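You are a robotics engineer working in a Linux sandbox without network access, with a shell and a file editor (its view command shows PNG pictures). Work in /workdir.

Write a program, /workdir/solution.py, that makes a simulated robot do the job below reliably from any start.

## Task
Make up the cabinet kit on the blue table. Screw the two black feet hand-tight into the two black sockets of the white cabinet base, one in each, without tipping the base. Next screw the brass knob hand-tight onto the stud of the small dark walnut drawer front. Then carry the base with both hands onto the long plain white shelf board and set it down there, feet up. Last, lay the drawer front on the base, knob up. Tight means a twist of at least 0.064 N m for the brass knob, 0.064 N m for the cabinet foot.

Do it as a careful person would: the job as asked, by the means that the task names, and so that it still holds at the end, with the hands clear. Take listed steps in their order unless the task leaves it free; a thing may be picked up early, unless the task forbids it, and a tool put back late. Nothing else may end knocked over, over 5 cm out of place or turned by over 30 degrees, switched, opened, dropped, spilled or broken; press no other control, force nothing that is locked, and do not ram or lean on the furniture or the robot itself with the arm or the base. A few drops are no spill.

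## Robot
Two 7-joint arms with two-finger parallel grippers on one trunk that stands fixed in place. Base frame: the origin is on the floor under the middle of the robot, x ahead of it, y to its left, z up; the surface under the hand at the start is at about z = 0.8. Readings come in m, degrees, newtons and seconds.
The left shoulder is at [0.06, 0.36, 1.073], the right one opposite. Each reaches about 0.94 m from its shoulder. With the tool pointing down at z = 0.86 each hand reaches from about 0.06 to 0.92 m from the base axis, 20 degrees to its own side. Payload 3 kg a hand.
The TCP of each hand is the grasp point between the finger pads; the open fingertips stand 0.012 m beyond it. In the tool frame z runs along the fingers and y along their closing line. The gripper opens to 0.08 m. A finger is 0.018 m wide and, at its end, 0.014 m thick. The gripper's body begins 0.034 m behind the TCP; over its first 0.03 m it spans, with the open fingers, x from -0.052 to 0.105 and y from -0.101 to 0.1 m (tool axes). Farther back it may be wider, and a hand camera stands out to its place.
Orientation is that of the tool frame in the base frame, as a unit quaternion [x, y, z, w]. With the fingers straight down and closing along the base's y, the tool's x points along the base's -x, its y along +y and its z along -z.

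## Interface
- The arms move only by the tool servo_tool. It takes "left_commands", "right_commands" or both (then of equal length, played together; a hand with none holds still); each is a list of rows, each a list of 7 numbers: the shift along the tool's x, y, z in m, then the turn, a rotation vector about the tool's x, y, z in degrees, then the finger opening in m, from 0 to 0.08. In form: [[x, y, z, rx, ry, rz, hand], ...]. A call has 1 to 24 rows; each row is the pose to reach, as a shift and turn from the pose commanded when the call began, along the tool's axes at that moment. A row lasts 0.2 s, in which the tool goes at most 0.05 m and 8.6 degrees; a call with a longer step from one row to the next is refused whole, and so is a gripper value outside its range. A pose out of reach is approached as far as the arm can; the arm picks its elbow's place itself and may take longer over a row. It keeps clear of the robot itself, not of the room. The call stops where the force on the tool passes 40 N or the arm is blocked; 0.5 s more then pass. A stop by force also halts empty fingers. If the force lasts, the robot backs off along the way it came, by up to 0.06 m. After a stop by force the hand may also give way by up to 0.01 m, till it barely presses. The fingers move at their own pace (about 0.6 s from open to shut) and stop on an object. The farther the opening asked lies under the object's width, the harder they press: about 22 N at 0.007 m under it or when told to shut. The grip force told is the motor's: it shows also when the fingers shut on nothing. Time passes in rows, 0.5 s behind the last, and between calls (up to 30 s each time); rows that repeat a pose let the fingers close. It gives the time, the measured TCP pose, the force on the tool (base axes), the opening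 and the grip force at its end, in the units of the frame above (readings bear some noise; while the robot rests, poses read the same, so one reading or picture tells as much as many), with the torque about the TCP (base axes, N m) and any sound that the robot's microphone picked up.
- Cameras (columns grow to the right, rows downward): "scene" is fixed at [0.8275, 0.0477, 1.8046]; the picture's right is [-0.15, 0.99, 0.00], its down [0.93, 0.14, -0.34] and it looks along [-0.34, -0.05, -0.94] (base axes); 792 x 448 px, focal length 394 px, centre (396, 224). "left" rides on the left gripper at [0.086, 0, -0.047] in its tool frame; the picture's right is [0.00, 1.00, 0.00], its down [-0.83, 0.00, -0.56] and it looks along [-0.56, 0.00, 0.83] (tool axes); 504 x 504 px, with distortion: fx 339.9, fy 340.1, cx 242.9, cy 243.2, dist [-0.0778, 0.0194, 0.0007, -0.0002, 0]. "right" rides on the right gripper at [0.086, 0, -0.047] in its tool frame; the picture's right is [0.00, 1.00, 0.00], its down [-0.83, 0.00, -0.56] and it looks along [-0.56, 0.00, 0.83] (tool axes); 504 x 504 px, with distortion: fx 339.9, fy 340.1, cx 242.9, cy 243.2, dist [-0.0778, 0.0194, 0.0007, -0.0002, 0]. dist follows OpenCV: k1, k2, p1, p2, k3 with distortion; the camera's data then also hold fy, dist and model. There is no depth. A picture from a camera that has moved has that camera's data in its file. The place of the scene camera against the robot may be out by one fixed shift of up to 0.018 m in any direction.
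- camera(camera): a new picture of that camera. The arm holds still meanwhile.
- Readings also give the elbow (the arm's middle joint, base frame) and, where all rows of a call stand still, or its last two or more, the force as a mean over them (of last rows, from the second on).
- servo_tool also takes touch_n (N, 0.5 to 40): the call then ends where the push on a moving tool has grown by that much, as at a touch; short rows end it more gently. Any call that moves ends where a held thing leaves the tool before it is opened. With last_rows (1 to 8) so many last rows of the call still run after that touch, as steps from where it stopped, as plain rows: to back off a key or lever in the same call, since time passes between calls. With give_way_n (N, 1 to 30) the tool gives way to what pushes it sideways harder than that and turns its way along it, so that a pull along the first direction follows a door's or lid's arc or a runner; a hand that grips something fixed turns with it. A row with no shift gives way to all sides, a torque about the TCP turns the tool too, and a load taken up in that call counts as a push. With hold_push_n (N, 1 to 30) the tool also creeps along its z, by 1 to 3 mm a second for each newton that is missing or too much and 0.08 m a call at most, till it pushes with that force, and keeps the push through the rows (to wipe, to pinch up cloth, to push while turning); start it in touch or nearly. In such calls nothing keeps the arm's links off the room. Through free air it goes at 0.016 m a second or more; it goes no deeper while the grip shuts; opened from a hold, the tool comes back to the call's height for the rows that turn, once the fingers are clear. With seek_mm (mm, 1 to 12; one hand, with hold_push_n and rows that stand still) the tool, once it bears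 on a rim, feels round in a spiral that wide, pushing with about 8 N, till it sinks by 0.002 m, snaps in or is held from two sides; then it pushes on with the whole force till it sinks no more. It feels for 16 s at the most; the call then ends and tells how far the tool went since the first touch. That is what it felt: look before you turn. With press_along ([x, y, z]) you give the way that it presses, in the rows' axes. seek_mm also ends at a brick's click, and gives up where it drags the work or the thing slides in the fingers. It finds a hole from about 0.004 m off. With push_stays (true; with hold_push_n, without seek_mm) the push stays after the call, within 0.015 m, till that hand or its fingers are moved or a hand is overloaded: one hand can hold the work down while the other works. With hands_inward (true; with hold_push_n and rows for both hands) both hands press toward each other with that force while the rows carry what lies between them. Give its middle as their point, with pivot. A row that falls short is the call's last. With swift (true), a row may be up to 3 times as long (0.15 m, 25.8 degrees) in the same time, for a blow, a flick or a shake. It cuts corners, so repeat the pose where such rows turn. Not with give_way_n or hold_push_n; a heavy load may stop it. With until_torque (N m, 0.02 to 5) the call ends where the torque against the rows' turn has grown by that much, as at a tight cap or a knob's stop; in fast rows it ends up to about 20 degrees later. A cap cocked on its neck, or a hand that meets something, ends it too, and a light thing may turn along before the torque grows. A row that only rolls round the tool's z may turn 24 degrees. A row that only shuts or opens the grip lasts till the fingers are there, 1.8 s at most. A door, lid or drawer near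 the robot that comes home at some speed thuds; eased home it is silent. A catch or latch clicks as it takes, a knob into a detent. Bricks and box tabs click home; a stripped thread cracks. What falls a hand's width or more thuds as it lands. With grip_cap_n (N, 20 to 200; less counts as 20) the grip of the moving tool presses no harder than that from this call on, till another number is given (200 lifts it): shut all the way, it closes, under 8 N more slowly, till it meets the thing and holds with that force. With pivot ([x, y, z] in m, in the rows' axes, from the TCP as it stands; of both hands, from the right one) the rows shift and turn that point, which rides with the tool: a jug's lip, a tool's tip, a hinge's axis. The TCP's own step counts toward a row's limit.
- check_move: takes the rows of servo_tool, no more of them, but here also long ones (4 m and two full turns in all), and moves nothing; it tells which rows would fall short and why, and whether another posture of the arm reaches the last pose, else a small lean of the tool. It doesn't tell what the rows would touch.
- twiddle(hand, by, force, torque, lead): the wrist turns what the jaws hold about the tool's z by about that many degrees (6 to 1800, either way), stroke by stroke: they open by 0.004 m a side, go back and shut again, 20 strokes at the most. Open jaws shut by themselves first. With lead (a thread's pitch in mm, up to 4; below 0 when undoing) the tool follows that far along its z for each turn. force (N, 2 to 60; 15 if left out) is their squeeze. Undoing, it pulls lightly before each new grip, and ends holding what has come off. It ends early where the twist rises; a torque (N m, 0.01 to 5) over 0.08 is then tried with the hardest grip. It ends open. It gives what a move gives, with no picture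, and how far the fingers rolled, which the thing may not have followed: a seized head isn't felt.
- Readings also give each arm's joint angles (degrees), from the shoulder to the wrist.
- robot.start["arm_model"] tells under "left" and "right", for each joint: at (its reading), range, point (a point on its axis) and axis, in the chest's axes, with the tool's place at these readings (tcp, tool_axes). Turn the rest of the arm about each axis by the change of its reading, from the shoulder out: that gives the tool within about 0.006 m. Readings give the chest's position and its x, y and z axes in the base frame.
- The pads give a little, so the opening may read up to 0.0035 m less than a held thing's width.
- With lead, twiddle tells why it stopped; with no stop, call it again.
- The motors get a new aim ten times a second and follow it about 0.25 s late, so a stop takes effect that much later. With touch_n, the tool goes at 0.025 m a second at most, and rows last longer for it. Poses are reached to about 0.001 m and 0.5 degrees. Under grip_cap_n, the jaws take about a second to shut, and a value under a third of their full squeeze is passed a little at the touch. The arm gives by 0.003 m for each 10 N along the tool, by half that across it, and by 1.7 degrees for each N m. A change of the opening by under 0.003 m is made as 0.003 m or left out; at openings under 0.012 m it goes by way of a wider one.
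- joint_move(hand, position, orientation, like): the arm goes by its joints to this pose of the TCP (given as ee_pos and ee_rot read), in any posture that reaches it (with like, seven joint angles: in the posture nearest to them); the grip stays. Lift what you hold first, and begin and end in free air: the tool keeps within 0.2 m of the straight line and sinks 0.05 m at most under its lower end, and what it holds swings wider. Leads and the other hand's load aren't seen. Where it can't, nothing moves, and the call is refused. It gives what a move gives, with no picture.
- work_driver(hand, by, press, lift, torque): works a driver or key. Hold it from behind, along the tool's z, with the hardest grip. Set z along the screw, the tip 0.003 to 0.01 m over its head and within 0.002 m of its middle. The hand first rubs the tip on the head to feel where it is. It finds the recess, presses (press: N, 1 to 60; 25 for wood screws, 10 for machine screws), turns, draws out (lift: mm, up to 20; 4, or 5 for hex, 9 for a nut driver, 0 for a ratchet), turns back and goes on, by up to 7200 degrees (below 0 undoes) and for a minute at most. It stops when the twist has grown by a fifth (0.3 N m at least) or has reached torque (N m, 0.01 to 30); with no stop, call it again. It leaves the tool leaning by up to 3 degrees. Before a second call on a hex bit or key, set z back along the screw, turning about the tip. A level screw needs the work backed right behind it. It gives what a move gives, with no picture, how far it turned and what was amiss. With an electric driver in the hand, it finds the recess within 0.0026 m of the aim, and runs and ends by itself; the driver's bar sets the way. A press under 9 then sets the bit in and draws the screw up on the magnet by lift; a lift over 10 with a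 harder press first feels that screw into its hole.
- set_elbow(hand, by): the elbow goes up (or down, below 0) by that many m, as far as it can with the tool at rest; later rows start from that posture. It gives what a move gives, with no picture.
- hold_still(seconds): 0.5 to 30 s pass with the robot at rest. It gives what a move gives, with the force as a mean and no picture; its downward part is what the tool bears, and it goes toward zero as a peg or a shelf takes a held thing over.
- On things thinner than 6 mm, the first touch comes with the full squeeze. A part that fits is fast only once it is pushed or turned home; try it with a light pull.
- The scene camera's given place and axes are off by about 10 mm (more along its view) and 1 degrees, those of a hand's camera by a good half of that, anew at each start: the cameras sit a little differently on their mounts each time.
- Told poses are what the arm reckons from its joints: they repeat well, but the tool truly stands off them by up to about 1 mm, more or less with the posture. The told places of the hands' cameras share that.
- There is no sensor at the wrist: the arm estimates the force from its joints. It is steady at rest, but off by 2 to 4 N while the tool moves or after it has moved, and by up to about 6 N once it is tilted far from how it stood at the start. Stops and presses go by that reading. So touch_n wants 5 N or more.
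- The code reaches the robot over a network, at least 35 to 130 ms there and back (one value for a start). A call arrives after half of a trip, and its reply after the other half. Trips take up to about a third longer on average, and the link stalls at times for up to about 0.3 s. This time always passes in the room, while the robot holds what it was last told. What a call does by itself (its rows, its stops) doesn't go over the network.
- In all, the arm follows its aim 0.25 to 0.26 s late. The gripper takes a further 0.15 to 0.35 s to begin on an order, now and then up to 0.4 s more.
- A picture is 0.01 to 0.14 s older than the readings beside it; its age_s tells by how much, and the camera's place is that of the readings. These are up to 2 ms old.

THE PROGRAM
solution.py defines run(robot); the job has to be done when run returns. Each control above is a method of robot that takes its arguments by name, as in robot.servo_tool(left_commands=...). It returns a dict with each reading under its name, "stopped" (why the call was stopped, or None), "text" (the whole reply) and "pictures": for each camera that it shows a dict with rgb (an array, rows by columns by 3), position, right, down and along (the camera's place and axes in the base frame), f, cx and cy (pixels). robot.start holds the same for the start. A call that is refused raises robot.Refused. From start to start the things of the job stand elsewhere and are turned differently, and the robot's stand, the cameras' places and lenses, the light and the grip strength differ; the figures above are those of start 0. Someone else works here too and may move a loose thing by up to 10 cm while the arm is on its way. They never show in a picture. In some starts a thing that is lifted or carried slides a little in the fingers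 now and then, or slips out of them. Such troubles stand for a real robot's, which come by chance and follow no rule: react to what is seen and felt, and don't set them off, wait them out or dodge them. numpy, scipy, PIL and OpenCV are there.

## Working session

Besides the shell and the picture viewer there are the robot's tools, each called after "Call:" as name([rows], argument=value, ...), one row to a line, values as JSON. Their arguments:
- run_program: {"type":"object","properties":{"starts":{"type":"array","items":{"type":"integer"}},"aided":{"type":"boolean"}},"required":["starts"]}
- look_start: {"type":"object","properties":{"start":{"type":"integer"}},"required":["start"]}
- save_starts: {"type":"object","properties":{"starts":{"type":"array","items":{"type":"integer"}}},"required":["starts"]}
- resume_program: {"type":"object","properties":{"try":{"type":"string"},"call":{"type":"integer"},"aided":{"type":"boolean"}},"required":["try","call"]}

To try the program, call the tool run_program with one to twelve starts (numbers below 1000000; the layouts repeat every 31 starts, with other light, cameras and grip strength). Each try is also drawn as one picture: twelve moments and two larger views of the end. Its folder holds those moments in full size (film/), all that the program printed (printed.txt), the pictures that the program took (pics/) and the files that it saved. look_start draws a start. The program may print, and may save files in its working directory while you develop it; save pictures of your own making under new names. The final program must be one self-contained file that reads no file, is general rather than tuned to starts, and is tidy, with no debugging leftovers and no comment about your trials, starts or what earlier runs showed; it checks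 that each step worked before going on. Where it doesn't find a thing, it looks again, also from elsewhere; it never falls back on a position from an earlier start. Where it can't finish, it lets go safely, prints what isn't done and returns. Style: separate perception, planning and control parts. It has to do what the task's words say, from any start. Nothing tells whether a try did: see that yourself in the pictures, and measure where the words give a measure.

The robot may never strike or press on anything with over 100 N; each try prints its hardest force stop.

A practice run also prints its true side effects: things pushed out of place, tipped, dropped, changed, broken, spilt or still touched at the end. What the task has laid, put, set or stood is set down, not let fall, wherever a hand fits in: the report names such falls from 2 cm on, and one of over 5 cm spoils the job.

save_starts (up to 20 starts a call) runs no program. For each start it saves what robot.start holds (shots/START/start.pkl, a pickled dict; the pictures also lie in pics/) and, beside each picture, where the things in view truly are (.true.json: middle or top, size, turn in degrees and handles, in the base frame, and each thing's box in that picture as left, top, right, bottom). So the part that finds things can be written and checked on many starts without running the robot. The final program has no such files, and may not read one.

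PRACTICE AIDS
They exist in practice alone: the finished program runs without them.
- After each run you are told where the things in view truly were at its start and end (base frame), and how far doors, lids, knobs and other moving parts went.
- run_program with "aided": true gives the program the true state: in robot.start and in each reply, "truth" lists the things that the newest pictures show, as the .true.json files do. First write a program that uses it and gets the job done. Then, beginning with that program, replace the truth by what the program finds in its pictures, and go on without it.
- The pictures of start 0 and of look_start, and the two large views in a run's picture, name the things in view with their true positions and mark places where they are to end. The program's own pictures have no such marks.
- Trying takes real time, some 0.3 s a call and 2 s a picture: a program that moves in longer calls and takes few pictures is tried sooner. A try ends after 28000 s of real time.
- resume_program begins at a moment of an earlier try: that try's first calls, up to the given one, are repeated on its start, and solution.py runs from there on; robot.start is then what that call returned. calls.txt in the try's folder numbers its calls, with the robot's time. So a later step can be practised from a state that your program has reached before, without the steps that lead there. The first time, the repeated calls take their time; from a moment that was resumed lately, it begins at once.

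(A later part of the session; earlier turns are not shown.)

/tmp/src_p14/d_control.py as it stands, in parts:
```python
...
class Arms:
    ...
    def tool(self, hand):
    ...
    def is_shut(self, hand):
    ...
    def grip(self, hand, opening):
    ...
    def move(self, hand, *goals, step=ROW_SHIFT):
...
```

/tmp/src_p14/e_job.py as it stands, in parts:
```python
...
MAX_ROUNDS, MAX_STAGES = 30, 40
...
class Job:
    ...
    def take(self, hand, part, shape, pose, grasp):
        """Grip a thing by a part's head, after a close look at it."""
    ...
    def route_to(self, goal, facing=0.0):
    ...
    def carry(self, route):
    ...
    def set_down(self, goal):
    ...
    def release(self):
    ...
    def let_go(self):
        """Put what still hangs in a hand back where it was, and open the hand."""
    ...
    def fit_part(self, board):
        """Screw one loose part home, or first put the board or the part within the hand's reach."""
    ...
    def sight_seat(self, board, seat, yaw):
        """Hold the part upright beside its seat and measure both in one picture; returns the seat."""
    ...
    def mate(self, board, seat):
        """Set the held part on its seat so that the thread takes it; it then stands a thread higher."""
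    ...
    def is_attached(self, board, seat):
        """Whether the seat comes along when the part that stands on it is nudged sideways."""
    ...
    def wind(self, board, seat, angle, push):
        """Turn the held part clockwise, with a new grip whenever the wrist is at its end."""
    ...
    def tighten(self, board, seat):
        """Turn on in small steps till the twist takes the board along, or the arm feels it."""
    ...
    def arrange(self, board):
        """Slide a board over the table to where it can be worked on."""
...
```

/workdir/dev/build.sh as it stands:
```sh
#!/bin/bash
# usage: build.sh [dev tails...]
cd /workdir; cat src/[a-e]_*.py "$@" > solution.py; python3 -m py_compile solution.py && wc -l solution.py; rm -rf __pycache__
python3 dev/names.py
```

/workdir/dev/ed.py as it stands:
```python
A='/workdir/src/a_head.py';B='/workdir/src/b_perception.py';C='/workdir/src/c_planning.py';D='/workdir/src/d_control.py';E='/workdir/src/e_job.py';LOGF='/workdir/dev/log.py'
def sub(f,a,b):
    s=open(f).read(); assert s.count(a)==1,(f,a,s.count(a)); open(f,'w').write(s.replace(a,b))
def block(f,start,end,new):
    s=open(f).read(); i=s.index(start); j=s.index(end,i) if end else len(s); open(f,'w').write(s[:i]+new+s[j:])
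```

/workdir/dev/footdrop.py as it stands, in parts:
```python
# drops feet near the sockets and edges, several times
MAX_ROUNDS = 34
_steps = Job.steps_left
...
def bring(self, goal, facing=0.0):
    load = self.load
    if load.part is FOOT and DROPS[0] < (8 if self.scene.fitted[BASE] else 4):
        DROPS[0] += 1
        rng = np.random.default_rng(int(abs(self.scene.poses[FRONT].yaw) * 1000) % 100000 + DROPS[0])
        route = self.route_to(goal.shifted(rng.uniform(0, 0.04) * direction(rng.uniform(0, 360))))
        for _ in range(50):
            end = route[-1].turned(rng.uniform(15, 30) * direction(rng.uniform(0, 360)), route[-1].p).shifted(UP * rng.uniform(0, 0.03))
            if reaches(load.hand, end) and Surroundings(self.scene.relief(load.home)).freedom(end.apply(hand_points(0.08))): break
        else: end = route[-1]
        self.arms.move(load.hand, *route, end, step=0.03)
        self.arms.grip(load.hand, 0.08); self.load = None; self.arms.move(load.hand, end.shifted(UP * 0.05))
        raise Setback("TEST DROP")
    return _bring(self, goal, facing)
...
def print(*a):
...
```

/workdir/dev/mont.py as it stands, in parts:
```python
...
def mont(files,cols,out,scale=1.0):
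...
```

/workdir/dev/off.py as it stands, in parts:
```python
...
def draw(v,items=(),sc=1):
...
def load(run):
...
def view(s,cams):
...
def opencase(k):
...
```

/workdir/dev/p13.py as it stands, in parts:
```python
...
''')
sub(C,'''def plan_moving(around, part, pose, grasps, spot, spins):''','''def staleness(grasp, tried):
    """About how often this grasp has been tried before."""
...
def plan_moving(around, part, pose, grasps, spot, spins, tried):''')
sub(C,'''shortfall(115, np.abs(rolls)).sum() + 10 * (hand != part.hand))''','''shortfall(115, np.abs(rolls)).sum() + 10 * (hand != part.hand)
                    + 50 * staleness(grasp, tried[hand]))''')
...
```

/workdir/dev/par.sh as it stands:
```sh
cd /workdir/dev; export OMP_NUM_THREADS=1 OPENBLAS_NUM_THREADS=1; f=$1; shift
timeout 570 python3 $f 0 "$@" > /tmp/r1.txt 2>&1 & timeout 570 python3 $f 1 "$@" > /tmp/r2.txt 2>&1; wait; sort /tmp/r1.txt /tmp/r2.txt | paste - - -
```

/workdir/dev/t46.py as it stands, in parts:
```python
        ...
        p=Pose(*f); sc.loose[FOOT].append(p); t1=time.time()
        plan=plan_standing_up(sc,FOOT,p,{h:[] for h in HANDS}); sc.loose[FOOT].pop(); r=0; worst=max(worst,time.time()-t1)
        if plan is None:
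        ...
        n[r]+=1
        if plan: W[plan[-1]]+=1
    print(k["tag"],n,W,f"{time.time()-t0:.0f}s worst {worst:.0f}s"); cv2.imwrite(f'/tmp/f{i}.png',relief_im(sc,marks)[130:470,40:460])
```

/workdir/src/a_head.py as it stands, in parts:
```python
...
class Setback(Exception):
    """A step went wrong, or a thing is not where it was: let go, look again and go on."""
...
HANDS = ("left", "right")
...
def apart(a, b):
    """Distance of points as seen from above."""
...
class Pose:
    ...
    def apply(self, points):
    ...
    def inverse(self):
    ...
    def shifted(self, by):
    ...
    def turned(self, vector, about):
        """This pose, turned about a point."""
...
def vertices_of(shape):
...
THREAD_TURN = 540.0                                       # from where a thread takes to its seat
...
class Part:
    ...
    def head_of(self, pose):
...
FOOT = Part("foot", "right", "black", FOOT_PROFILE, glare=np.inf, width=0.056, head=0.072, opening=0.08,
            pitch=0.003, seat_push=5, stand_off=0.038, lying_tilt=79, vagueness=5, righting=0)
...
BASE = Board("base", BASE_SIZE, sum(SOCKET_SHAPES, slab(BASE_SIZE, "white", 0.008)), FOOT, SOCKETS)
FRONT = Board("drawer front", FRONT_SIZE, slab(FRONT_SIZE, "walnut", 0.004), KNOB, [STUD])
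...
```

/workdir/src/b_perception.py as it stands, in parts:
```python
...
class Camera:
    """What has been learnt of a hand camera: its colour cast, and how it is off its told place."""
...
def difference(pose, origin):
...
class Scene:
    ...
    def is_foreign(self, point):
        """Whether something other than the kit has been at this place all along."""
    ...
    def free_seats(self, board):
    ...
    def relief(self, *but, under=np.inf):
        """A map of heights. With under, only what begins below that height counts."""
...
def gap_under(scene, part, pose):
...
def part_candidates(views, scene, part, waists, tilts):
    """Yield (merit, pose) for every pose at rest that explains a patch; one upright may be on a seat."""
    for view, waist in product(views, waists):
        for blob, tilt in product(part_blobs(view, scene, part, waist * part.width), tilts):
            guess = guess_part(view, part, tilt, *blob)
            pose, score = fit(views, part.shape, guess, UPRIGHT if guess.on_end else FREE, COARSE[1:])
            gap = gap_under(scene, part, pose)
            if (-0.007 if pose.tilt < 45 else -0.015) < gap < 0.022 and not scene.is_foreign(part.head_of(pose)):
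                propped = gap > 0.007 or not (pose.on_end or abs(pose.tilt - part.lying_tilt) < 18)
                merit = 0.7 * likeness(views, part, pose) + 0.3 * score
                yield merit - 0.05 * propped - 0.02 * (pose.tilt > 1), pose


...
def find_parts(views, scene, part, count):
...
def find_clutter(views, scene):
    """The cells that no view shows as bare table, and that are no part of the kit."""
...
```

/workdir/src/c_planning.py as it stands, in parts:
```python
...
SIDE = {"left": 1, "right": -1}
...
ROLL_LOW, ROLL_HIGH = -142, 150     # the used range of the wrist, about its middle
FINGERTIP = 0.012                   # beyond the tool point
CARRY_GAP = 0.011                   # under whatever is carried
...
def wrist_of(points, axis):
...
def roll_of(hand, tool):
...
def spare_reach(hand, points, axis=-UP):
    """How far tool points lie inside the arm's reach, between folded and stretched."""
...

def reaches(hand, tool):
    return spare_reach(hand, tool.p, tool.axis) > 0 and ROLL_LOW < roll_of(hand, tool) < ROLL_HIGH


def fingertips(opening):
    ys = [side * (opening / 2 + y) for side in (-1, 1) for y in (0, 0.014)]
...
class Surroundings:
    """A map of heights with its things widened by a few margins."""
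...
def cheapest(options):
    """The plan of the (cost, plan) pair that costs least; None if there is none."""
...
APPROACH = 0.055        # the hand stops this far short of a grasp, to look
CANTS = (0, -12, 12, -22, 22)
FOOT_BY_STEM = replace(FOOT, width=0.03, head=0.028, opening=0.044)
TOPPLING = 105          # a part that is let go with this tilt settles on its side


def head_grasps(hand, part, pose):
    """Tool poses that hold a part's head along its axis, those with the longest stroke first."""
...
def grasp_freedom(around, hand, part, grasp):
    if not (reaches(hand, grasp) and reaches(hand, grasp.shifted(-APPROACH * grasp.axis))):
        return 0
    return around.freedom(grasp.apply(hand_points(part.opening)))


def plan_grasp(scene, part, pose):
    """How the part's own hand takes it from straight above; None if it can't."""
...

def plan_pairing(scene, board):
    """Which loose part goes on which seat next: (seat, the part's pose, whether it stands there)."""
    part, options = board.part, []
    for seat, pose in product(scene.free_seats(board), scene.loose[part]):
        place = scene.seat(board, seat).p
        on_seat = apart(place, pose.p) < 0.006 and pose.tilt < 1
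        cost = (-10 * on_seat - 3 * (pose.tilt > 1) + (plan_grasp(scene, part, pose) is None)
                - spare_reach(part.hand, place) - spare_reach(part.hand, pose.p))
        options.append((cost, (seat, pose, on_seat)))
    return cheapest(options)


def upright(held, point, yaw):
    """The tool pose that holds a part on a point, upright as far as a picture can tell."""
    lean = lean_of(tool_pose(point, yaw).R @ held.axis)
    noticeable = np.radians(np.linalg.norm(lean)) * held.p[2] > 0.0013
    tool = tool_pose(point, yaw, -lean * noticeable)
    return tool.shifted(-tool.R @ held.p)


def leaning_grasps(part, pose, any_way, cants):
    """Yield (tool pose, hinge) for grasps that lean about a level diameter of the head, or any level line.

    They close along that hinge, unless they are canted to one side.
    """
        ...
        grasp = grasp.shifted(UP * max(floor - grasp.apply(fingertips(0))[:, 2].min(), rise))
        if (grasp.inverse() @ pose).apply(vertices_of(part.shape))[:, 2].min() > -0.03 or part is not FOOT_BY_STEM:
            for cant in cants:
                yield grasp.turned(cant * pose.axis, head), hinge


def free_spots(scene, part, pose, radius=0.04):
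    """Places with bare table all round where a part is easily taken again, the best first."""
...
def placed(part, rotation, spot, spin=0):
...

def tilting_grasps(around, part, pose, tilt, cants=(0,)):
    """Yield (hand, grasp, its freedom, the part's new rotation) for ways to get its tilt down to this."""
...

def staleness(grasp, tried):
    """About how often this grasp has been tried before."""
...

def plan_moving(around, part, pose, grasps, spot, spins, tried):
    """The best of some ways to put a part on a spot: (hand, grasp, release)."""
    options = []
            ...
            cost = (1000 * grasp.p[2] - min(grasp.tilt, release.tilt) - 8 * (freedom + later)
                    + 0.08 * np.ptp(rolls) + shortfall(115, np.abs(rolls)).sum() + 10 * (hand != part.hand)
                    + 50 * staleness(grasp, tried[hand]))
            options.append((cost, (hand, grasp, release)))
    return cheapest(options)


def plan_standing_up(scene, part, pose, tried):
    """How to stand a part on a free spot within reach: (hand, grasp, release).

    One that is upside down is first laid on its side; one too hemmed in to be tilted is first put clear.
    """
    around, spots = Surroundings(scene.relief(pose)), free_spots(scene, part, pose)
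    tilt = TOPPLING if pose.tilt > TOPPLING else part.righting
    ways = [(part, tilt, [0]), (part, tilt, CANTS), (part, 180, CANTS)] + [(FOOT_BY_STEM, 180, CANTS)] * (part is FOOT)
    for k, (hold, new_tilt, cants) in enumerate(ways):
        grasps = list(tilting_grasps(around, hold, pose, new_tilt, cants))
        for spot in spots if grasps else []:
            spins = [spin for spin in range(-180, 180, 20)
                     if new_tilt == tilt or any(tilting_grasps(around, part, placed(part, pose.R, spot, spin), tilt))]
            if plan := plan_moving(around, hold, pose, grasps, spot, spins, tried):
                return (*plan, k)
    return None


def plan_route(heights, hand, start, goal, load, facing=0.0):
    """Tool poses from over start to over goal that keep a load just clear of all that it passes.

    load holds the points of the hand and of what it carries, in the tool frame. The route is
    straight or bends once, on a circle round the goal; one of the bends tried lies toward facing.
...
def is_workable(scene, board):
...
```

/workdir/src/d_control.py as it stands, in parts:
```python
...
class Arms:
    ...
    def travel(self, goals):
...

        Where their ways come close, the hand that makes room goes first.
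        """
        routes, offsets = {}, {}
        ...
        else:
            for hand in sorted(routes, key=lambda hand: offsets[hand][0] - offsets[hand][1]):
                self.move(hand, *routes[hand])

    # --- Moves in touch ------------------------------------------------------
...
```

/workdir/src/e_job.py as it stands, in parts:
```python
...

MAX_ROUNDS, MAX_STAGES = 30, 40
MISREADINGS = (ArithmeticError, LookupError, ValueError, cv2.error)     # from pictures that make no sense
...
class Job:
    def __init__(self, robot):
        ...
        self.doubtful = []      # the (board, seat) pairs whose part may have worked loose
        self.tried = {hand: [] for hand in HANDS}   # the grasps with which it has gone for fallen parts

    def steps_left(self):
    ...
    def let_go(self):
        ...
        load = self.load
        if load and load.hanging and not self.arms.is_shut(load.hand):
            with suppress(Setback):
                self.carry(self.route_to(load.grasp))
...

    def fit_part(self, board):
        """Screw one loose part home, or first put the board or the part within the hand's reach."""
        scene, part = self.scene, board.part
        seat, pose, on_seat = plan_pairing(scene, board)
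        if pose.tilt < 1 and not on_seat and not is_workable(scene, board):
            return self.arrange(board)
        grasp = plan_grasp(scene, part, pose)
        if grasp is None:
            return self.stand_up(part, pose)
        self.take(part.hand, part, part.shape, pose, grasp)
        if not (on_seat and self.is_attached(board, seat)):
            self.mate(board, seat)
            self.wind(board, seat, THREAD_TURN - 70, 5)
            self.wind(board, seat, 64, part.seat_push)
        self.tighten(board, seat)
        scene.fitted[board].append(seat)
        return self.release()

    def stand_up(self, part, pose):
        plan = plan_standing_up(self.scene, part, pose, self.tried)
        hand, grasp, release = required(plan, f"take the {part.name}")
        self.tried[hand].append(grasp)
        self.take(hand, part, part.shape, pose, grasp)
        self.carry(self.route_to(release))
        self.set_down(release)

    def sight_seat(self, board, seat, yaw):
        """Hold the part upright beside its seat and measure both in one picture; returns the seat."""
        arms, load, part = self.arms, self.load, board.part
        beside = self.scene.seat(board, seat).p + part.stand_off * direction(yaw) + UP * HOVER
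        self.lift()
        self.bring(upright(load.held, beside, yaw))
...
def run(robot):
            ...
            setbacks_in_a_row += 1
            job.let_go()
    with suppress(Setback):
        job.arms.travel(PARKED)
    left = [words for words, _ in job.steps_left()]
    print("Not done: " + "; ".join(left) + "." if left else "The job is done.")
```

View /tmp/m.png

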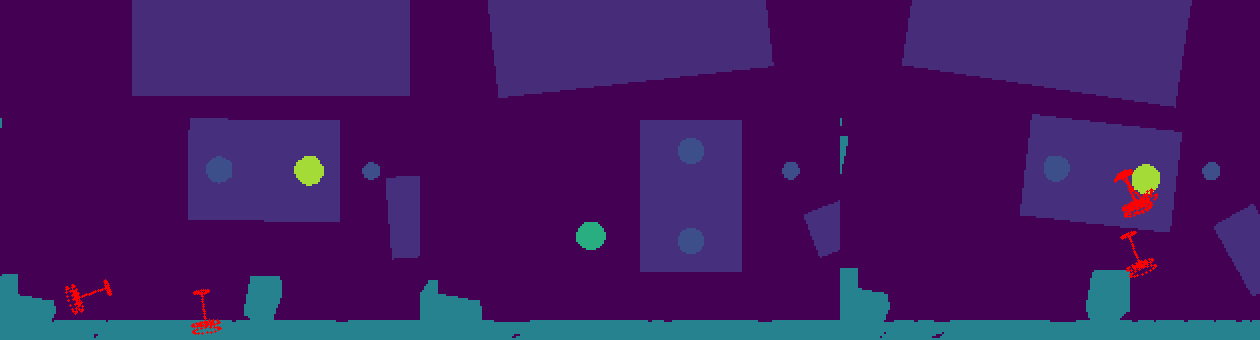

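```bash
cd /workdir; n=$(grep -n 'met something' runs/055_start30/log.txt | head -1 | cut -d: -f1); sed -n "$((n-6)),$((n+50))p" runs/055_start30/log.txt | grep -vE 'shot|SETBACK|scene| l \[' | cut -c1-170; cd dev; cat > t47.py <<'EOF'
from off import *
S=load('055_start30'); c={h:Camera() for h in HANDS}; [view(s,c) for s in S[:2]]
mont([draw(view(S[k],c)) for k in (29,42)],2,'/tmp/m.png',0.6)
EOF
python3 t47.py; ls ../runs/055_start30/film
```

```text
take right foot
    fallen foot 0.96 [-0.8  0.1 -1.3]
      truth foot [0.578, -0.181, 0.839] 97.0 180
  [72] t 167.5 12 {'touch_n': 10} r [0.5881, -0.1816, 0.8434] roll 104/80 lean 19.2 F [1.2, 0.3, 1.9] Tz 0.13 w 0.08  TOUCH
PRINT Setback: a hand met something on its way
let_go
survey
PRINT Next: screw in a foot of the base.
fit_part base
stand_up foot
take right foot
    fallen foot 1.0 [-0.4  0.5  0.5]
  [94] t 230.6 12 {'touch_n': 10} r [0.5781, -0.1817, 0.818] roll -28/-48 lean 49.9 F [-0.6, -0.4, 2.3] Tz -0.02 w 0.08  
      truth foot [0.579, -0.181, 0.839] 97.0 180
  [95] t 232.3 1  r [0.5781, -0.1816, 0.8181] roll -28/-48 lean 49.9 F [-0.5, -0.4, 2.2] Tz -0.01 w 0.0542  
route_to
      truth foot [0.665, -0.188, 0.845] 80.0 105
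  [96] t 236.3 17  r [0.6851, -0.1879, 0.8391] roll -63/-117 lean 25.3 F [-0.2, -1.1, -0.9] Tz 0.03 w 0.0542  
set_down
      truth foot [0.666, -0.188, 0.837] 80.0 105
  [97] t 238.4 8 {'touch_n': 6} r [0.6854, -0.1883, 0.8305] roll -63/-118 lean 25.3 F [-0.8, -0.9, 0.0] Tz 0.1 w 0.0542  TOUCH
    touch -0.7
release
      truth foot [0.656, -0.19, 0.822] 97.0 79
  [98] t 239.6 1  r [0.6855, -0.1884, 0.8305] roll -63/-118 lean 25.3 F [-0.6, -0.7, -0.3] Tz 0.09 w 0.08  
  [99] t 240.8 3  r [0.6611, -0.1877, 0.8799] roll -64/-114 lean 25.4 F [0.3, 0.4, -2.3] Tz -0.11 w 0.08  
survey
00_0s.png
01_35s.png
02_87s.png
03_120s.png
04_165s.png
05_240s.png
06_388s.png
07_588s.png
08_774s.png
09_958s.png
10_1362s.png
11_1583s.png
```

View /tmp/m.png

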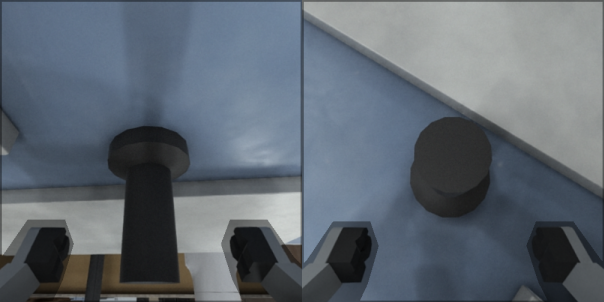

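```bash
cd /workdir/dev; cat > p16.py <<'EOF'
from ed import *
sub(C,"CANTS = (0, -12, 12, -22, 22)\nFOOT_BY_STEM = replace(FOOT, width=0.03, head=0.028, opening=0.044)\n","")
sub(C,"settles on its side\n","""settles on its side
CANTS = (0, -12, 12, -22, 22)       # of the hand about the axis of a part that is hard to get at
STEM_HOLDS = {FOOT: [replace(FOOT, width=0.03, head=height, opening=0.044) for height in (0.03, 0.01)]}
""")
sub(C,'''        if (grasp.inverse() @ pose).apply(vertices_of(part.shape))[:, 2].min() > -0.03 or part is not FOOT_BY_STEM:
            for cant in cants:
                yield grasp.turned(cant * pose.axis, head), hinge
''','''        for cant in cants if fits_in_hand(part, grasp.inverse() @ pose) else []:
            yield grasp.turned(cant * pose.axis, head), hinge
''')
sub(C,'''def leaning_grasps(''','''def fits_in_hand(part, held):
    """Whether a part keeps clear of the gripper's body, which falls away toward the camera."""
    x, _, z = held.apply(vertices_of(part.shape)).T
    return np.all(z + 0.85 * np.maximum(x - 0.012, 0) > -0.031)


def leaning_grasps(''')
sub(C,"def tilting_grasps(around, part, pose, tilt, cants=(0,)):","def tilting_grasps(around, part, pose, tilt, cants=CANTS[:1]):")
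sub(C,'''    """The best of some ways to put a part on a spot: (hand, grasp, release)."""''','''    """The best of some ways to put a part on a spot: (hand, part, grasp, release)."""''')
sub(C,'''            options.append((cost, (hand, grasp, release)))
    return cheapest(options)


def plan_standing_up''','''            options.append((cost, (hand, part, grasp, release)))
    return cheapest(options)


def plan_standing_up''')
block(C,"def plan_standing_up(","def plan_route(",'''def plan_standing_up(scene, part, pose, tried):
    """How to stand a part on a free spot within reach: (hand, the part as it is held, grasp, release).

    One that is upside down is first laid on its side. One too hemmed in to be tilted is first
    put clear, by its stem if need be.
    """
    around, spots = Surroundings(scene.relief(pose)), free_spots(scene, part, pose)
    tilt = TOPPLING if pose.tilt > TOPPLING else part.righting
    ways = [(part, True, CANTS[:1]), (part, True, CANTS)]
    ways += [(hold, False, CANTS) for hold in (part, *STEM_HOLDS.get(part, []))]
    for hold, at_once, cants in ways:
        grasps = [way for way in tilting_grasps(around, hold, pose, tilt if at_once else 180, cants)
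                  if not is_tried(way[1], tried[way[0]])]
        for spot in spots if grasps else []:
            spins = [spin for spin in range(-180, 180, 20)
                     if at_once or any(tilting_grasps(around, part, placed(part, pose.R, spot, spin), tilt))]
            if plan := plan_moving(around, hold, pose, grasps, spot, spins):
                return plan
    return None


''')
block(C,"def staleness(","def plan_moving(",'''def is_tried(grasp, tried):
    return any(apart(grasp.p, other.p) < 0.012 and np.linalg.norm(difference(grasp, other)[3:]) < 18
               for other in tried)


''')
sub(C,"grasps, spot, spins, tried):","grasps, spot, spins):")
sub(C,'''10 * (hand != part.hand)
                    + 50 * staleness(grasp, tried[hand]))''','10 * (hand != part.hand))')
sub(C,'''        grasps = [way for way in tilting_grasps(around, hold, pose, tilt if at_once else 180, cants)
                  if not is_tried(way[1], tried[way[0]])]
''','''        grasps = tilting_grasps(around, hold, pose, tilt if at_once else 180, cants)
        grasps = [(hand, grasp, *rest) for hand, grasp, *rest in grasps if not is_tried(grasp, tried)]
''')
sub(C,"    put clear, by its stem if need be.\n","    put clear, by its stem if need be. Grasps that have been tried are left out.\n")
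sub(C,'''def reaches(hand, tool):
    return spare_reach(hand, tool.p, tool.axis) > 0 and ROLL_LOW < roll_of(hand, tool) < ROLL_HIGH
''','''def reaches(hand, tool):
    crossing = max(-SIDE[hand] * point[1] for point in (tool.p, wrist_of(tool.p, tool.axis)))
    return (crossing < MAX_CROSSING and spare_reach(hand, tool.p, tool.axis) > 0
            and ROLL_LOW < roll_of(hand, tool) < ROLL_HIGH)
''')
sub(C,"FINGERTIP = 0.012 ","MAX_CROSSING = 0.26                 # into the other hand's side, where that hand is parked\nFINGERTIP = 0.012 ")
block(C,"def plan_pairing(","def upright(",'''def plan_pairings(scene, board):
    """Which loose part could go on which seat, the best first: (seat, its pose, whether it stands there).

    A fallen part comes first, unless the other one stands in the hand's way.
    """
    part, options = board.part, []
    for pose in scene.loose[part]:
        others = [part.head_of(other) for other in scene.loose[part] if other is not pose]
        crowded = any(apart(other, part.head_of(pose)) < 0.1 for other in others)
        for seat in scene.free_seats(board):
            place = scene.seat(board, seat).p
            on_seat = apart(place, pose.p) < 0.006 and pose.tilt < 1
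            cost = (-10 * on_seat + (3 if crowded else -3) * (pose.tilt > 1)
                    + (plan_grasp(scene, part, pose) is None)
                    - spare_reach(part.hand, place) - spare_reach(part.hand, pose.p))
            options.append((cost, (seat, pose, on_seat)))
    return [plan for _, plan in sorted(options, key=lambda option: option[0])]


''')
block(E,"    def fit_part(","    def sight_seat(",'''    def fit_part(self, board):
        """Screw one loose part home, or first put the board or the part within the hand's reach."""
        scene, part = self.scene, board.part
        for seat, pose, on_seat in plan_pairings(scene, board):
            if pose.tilt < 1 and not on_seat and not is_workable(scene, board):
                return self.arrange(board)
            if grasp := plan_grasp(scene, part, pose):
                self.take(part.hand, part, part.shape, pose, grasp)
                return self.screw_home(board, seat, on_seat)
            if plan := plan_standing_up(scene, part, pose, self.tried):
                return self.stand_up(pose, *plan)
        self.tried.clear()
        raise Setback(f"there is no way to take the {part.name}")

    def screw_home(self, board, seat, on_seat):
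        if not (on_seat and self.is_attached(board, seat)):
            self.mate(board, seat)
            self.wind(board, seat, THREAD_TURN - 70, 5)
            self.wind(board, seat, 64, board.part.seat_push)
        self.tighten(board, seat)
        self.scene.fitted[board].append(seat)
        self.release()

    def stand_up(self, pose, hand, part, grasp, release):
        self.tried.append(grasp)
        self.take(hand, part, part.shape, pose, grasp)
        self.carry(self.route_to(release))
        self.set_down(release)
        self.tried.clear()

''')
sub(E,"        self.tried = {hand: [] for hand in HANDS}   # the grasps with which it has gone for fallen parts\n","        self.tried = []         # the grasps that have come to nothing on a fallen part\n")
sub(E,'''        if load and load.hanging and not self.arms.is_shut(load.hand):
''','''        if load and load.hanging:
            with suppress(Setback):
                self.arms.grip(load.hand, 0)
        if load and load.hanging and not self.arms.is_shut(load.hand):
''')
sub(E,"MAX_ROUNDS, MAX_STAGES = 30, 40","MAX_ROUNDS, MAX_SETBACKS_IN_A_ROW, MAX_STAGES = 40, 10, 40")
sub(E,'''            job.let_go()
''','''            job.let_go()
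            if setbacks_in_a_row == MAX_SETBACKS_IN_A_ROW:
                break
''')
sub(B,'''            gap = gap_under(scene, part, pose)
            if (-0.007 if pose.tilt < 45 else -0.015) < gap < 0.022 and not scene.is_foreign(part.head_of(pose)):
''','''            lowest, gap = -0.007 if pose.tilt < 45 else -0.015, gap_under(scene, part, pose)
            if lowest < gap < 0.022 and not scene.is_foreign(part.head_of(pose)):
''')
EOF
python3 p16.py; cd ..; dev/build.sh; cat runs/0[2-5]*/log.txt | grep -v 055 | grep -oE ' l \[[^]]*\]' | tr -d '[],' | awk '{print $3}' | sort -g | head -1; for r in runs/0[2-5]*/log.txt; do grep -oE ' r \[[^]]*\]' $r | tr -d '[],' | awk '{print $3}' | sort -g | tail -1; done | sort -g | tail -4; cd dev; sed -i 's/{h:\[\] for h in HANDS}/[]/g; s/W\[plan\[-1\]\]+=1/W[([FOOT]+STEM_HOLDS[FOOT]).index(plan[1])]+=1/' t46.py; bash par.sh t46.py
```

```text
1956 solution.py
undefined set() unused {'__init__', '__matmul__', '__post_init__'} long []
-0.2529
0.0907
0.0921
0.1963
0.3821
055_14s350+6 [58, 0, 2] [56, 2, 0, 0, 0] 18s worst 2s	055_19s8+6 [30, 0, 0] [30, 0, 0, 0, 0] 7s worst 1s	055_25s8+6 [30, 0, 0] [30, 0, 0, 0, 0] 7s worst 1s
055_2s149+6 [56, 0, 4] [52, 4, 0, 0, 0] 18s worst 3s	055_30s8+6 [29, 1, 0] [28, 1, 0, 0, 0] 6s worst 1s	055_8s8+6 [30, 0, 0] [30, 0, 0, 0, 0] 4s worst 1s
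```

```bash
cd /workdir/dev; cat > p17.py <<'EOF'
from ed import *
sub(C,'''    crossing = max(-SIDE[hand] * point[1] for point in (tool.p, wrist_of(tool.p, tool.axis)))
    return (crossing < MAX_CROSSING and spare_reach(hand, tool.p, tool.axis) > 0
            and ROLL_LOW < roll_of(hand, tool) < ROLL_HIGH)
''','''    return spare_reach(hand, tool.p, tool.axis) > 0 and ROLL_LOW < roll_of(hand, tool) < ROLL_HIGH
''')
sub(C,'''    if not (reaches(hand, grasp) and reaches(hand, grasp.shifted(-APPROACH * grasp.axis))):
''','''    before = grasp.shifted(-APPROACH * grasp.axis)
    crossing = max(-SIDE[hand] * point[1] for point in (grasp.p, wrist_of(before.p, before.axis)))
    if crossing > MAX_CROSSING or not (reaches(hand, grasp) and reaches(hand, before)):
''')
sub(C,"""CANTS = (0, -12, 12, -22, 22)       # of the hand about the axis of a part that is hard to get at
STEM_HOLDS = {FOOT: [replace(FOOT, width=0.03, head=height, opening=0.044) for height in (0.03, 0.01)]}
""","""CANTS = (0, -12, 12, -22, 22)   # of the hand about the axis of a part that is hard to get at
FOOT_BY_STEM = replace(FOOT, width=0.03, head=0.028, opening=0.044)
""")
sub(C,'''    ways = [(part, True, CANTS[:1]), (part, True, CANTS)]
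    ways += [(hold, False, CANTS) for hold in (part, *STEM_HOLDS.get(part, []))]
''','''    ways = [(part, at_once, cants) for at_once in (True, False) for cants in ([0], CANTS)]
    if part is FOOT:
        ways.append((FOOT_BY_STEM, False, CANTS))
''')
sub(C,"tilt, cants=CANTS[:1]):","tilt, cants=(0,)):")
sub(C,'''            options.append((cost, (seat, pose, on_seat)))
''','''            if pose.tilt > 1 or on_seat or all(apart(other, place) > 0.085 for other in others):
                options.append((cost, (seat, pose, on_seat)))
''')
sub(D,'''            for hand in sorted(routes, key=lambda hand: offsets[hand][0] - offsets[hand][1]):
                self.move(hand, *routes[hand])
''','''            first, second = sorted(routes, key=lambda hand: offsets[hand][0] - offsets[hand][1])
            try:
                self.move(first, *routes[first])
            finally:
                self.move(second, *routes[second])
''')
sub(D,"the hand that makes room goes first.\n","the hand that makes room goes first. The other one goes even\n        if the first is held up, since it may be what is in the way.\n")
F='/workdir/dev/footdrop.py'
sub(F,"MAX_ROUNDS = 34","MAX_ROUNDS = 22; MAX_SETBACKS_IN_A_ROW = 5")
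sub(F,"(8 if self.scene.fitted[BASE] else 4)","(7 if self.scene.fitted[BASE] else 3)")
sub(F,"rng.uniform(0, 0.03))\n","rng.uniform(0, 0.03))\n")
EOF
python3 p17.py; sed -i 's/(\[FOOT\]+STEM_HOLDS\[FOOT\])/[FOOT,FOOT_BY_STEM]/' t46.py; bash par.sh t46.py
cat > t48.py <<'EOF'
from off import *
K=sum((pickle.load(open(f'/tmp/cases_{x}.pkl','rb')) for x in sys.argv[2]),[])
K=[k for k in K if len(k['shots'])==6]
for k in K[int(sys.argv[1])::2]:
    V,sc,part,count=opencase(k)
    for b in (BASE,FRONT): sc.loose[b.part]=find_parts(V,sc,b.part,len(sc.free_seats(b)))
    sc.clutter=find_clutter(V,sc); s=k['tag']+' '+part.name[0]
    for seat,pose,on in plan_pairings(sc,BASE if part is FOOT else FRONT):
        if plan_grasp(sc,part,pose): s+=' direct'; break
        t0=time.time(); pl=plan_standing_up(sc,part,pose,[])
        if pl: s+=f" {pose.tilt:.0f}->{(pl[3]@pl[2].inverse()@pose).tilt:.0f} {pl[0][0]} w{pl[1].width} lean {180-pl[2].tilt:.0f},{180-pl[3].tilt:.0f} {time.time()-t0:.0f}s"; break
        s+=' NONE'
    print(s,flush=True)
EOF
bash par.sh t48.py ab
```

```text
055_14s350+6 [58, 0, 2] [56, 2, 0, 0, 0] 13s worst 1s	055_19s8+6 [30, 0, 0] [30, 0, 0, 0, 0] 5s worst 1s	055_25s8+6 [30, 0, 0] [30, 0, 0, 0, 0] 4s worst 1s
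055_2s149+6 [56, 0, 4] [52, 4, 0, 0, 0] 15s worst 3s	055_30s8+6 [30, 0, 0] [28, 2, 0, 0, 0] 5s worst 1s	055_8s8+6 [30, 0, 0] [30, 0, 0, 0, 0] 4s worst 0s
028_52s28+6 f 78->0 r w0.056 lean 40,38 0s	028_52s8+6 f 64->0 r w0.056 lean 30,34 0s	028_52s8+6 k 75->15 l w0.032 lean 25,35 0s
028_53s65+6 k 75->15 l w0.032 lean 25,35 0s	028_53s8+6 f direct	028_53s8+6 k 75->15 l w0.032 lean 25,35 0s
028_54s8+6 f 77->0 r w0.056 lean 32,52 0s	028_54s8+6 k 75->15 l w0.032 lean 25,35 0s	028_55s8+6 f 78->0 r w0.056 lean 40,43 0s
030_10s16+6 k 180->105 l w0.032 lean 30,45 0s	030_10s8+6 k 180->105 l w0.032 lean 30,45 0s	030_13s31+6 k 180->105 l w0.032 lean 50,25 0s
030_13s8+6 k 75->15 l w0.032 lean 35,25 0s	030_4s15+6 k 75->75 l w0.032 lean 10,10 1s	030_4s22+6 k 75->15 l w0.032 lean 35,25 0s
030_4s8+6 k 74->74 l w0.032 lean 10,10 1s	030_6s15+6 k 70->15 l w0.032 lean 25,30 0s	030_8s15+6 k 75->75 l w0.032 lean 0,0 1s
030_9s8+6 k 75->15 l w0.032 lean 30,30 0s	031_10s15+6 k 75->15 l w0.032 lean 10,50 0s	031_10s8+6 k 75->75 l w0.032 lean 0,0 1s
031_13s15+6 k 180->105 l w0.032 lean 50,25 0s	031_13s22+6 k 75->15 l w0.032 lean 35,25 0s	031_15s8+6 k 180->180 l w0.032 lean 20,20 2s
031_8s22+6 k 75->15 l w0.032 lean 35,25 0s	031_8s31+6 k 75->15 l w0.032 lean 35,25 0s	031_8s8+6 k 180->105 l w0.032 lean 30,45 0s
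031_9s8+6 k 75->15 l w0.032 lean 25,35 0s	032_16s8+6 k 75->15 l w0.032 lean 25,35 0s	032_17s8+6 k 75->15 r w0.032 lean 30,30 0s
032_19s15+6 k 75->15 l w0.032 lean 25,35 0s	032_19s8+6 k 75->75 l w0.032 lean 0,0 1s	032_20s15+6 k 75->15 l w0.032 lean 45,15 0s
053_133s35+6 f 79->0 r w0.056 lean 40,39 0s	053_201s30+6 f 79->0 r w0.056 lean 40,39 0s	053_201s9+6 f 79->0 r w0.056 lean 45,34 0s
055_11s8+6 f direct	055_14s281+6 f 90->0 r w0.056 lean 45,45 0s	055_14s350+6 f 79->0 r w0.056 lean 30,49 0s
055_14s365+6 f 79->0 r w0.056 lean 40,39 0s	055_14s8+6 f 68->0 r w0.056 lean 30,38 0s	055_19s8+6 f direct
055_25s8+6 f 69->0 r w0.056 lean 30,39 0s	055_2s113+6 f 76->76 r w0.056 lean 0,0 0s	055_2s120+6 f 79->0 r w0.056 lean 36,44 0s
055_2s127+6 f 79->0 r w0.056 lean 40,39 0s	055_2s142+6 f 79->0 r w0.056 lean 40,39 0s	055_2s149+6 f 79->0 r w0.056 lean 40,39 0s
055_2s164+6 f 95->0 l w0.056 lean 50,45 0s	055_2s58+6 f 78->0 r w0.056 lean 30,48 0s	055_2s98+6 f 90->0 r w0.056 lean 40,50 0s
055_30s23+6 f 180->105 r w0.056 lean 50,25 0s	055_30s43+6 f 77->0 r w0.056 lean 30,47 0s	055_30s58+6 f direct
055_30s8+6 f 78->0 l w0.056 lean 40,38 0s	055_5s104+6 f 93->0 r w0.056 lean 45,48 0s	055_5s23+6 f 69->0 r w0.056 lean 35,34 0s
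055_5s8+6 f 88->0 r w0.056 lean 35,53 0s	055_8s8+6 f 69->0 r w0.056 lean 35,34 0s	
```

```bash
cd /workdir && dev/build.sh && cp -r src /tmp/src_p17 && dev/build.sh dev/log.py dev/footdrop.py
```

```text
1962 solution.py
undefined set() unused {'__init__', '__post_init__', '__matmul__'} long []
2088 solution.py
undefined set() unused {'__post_init__', '__matmul__', '__init__'} long []
```

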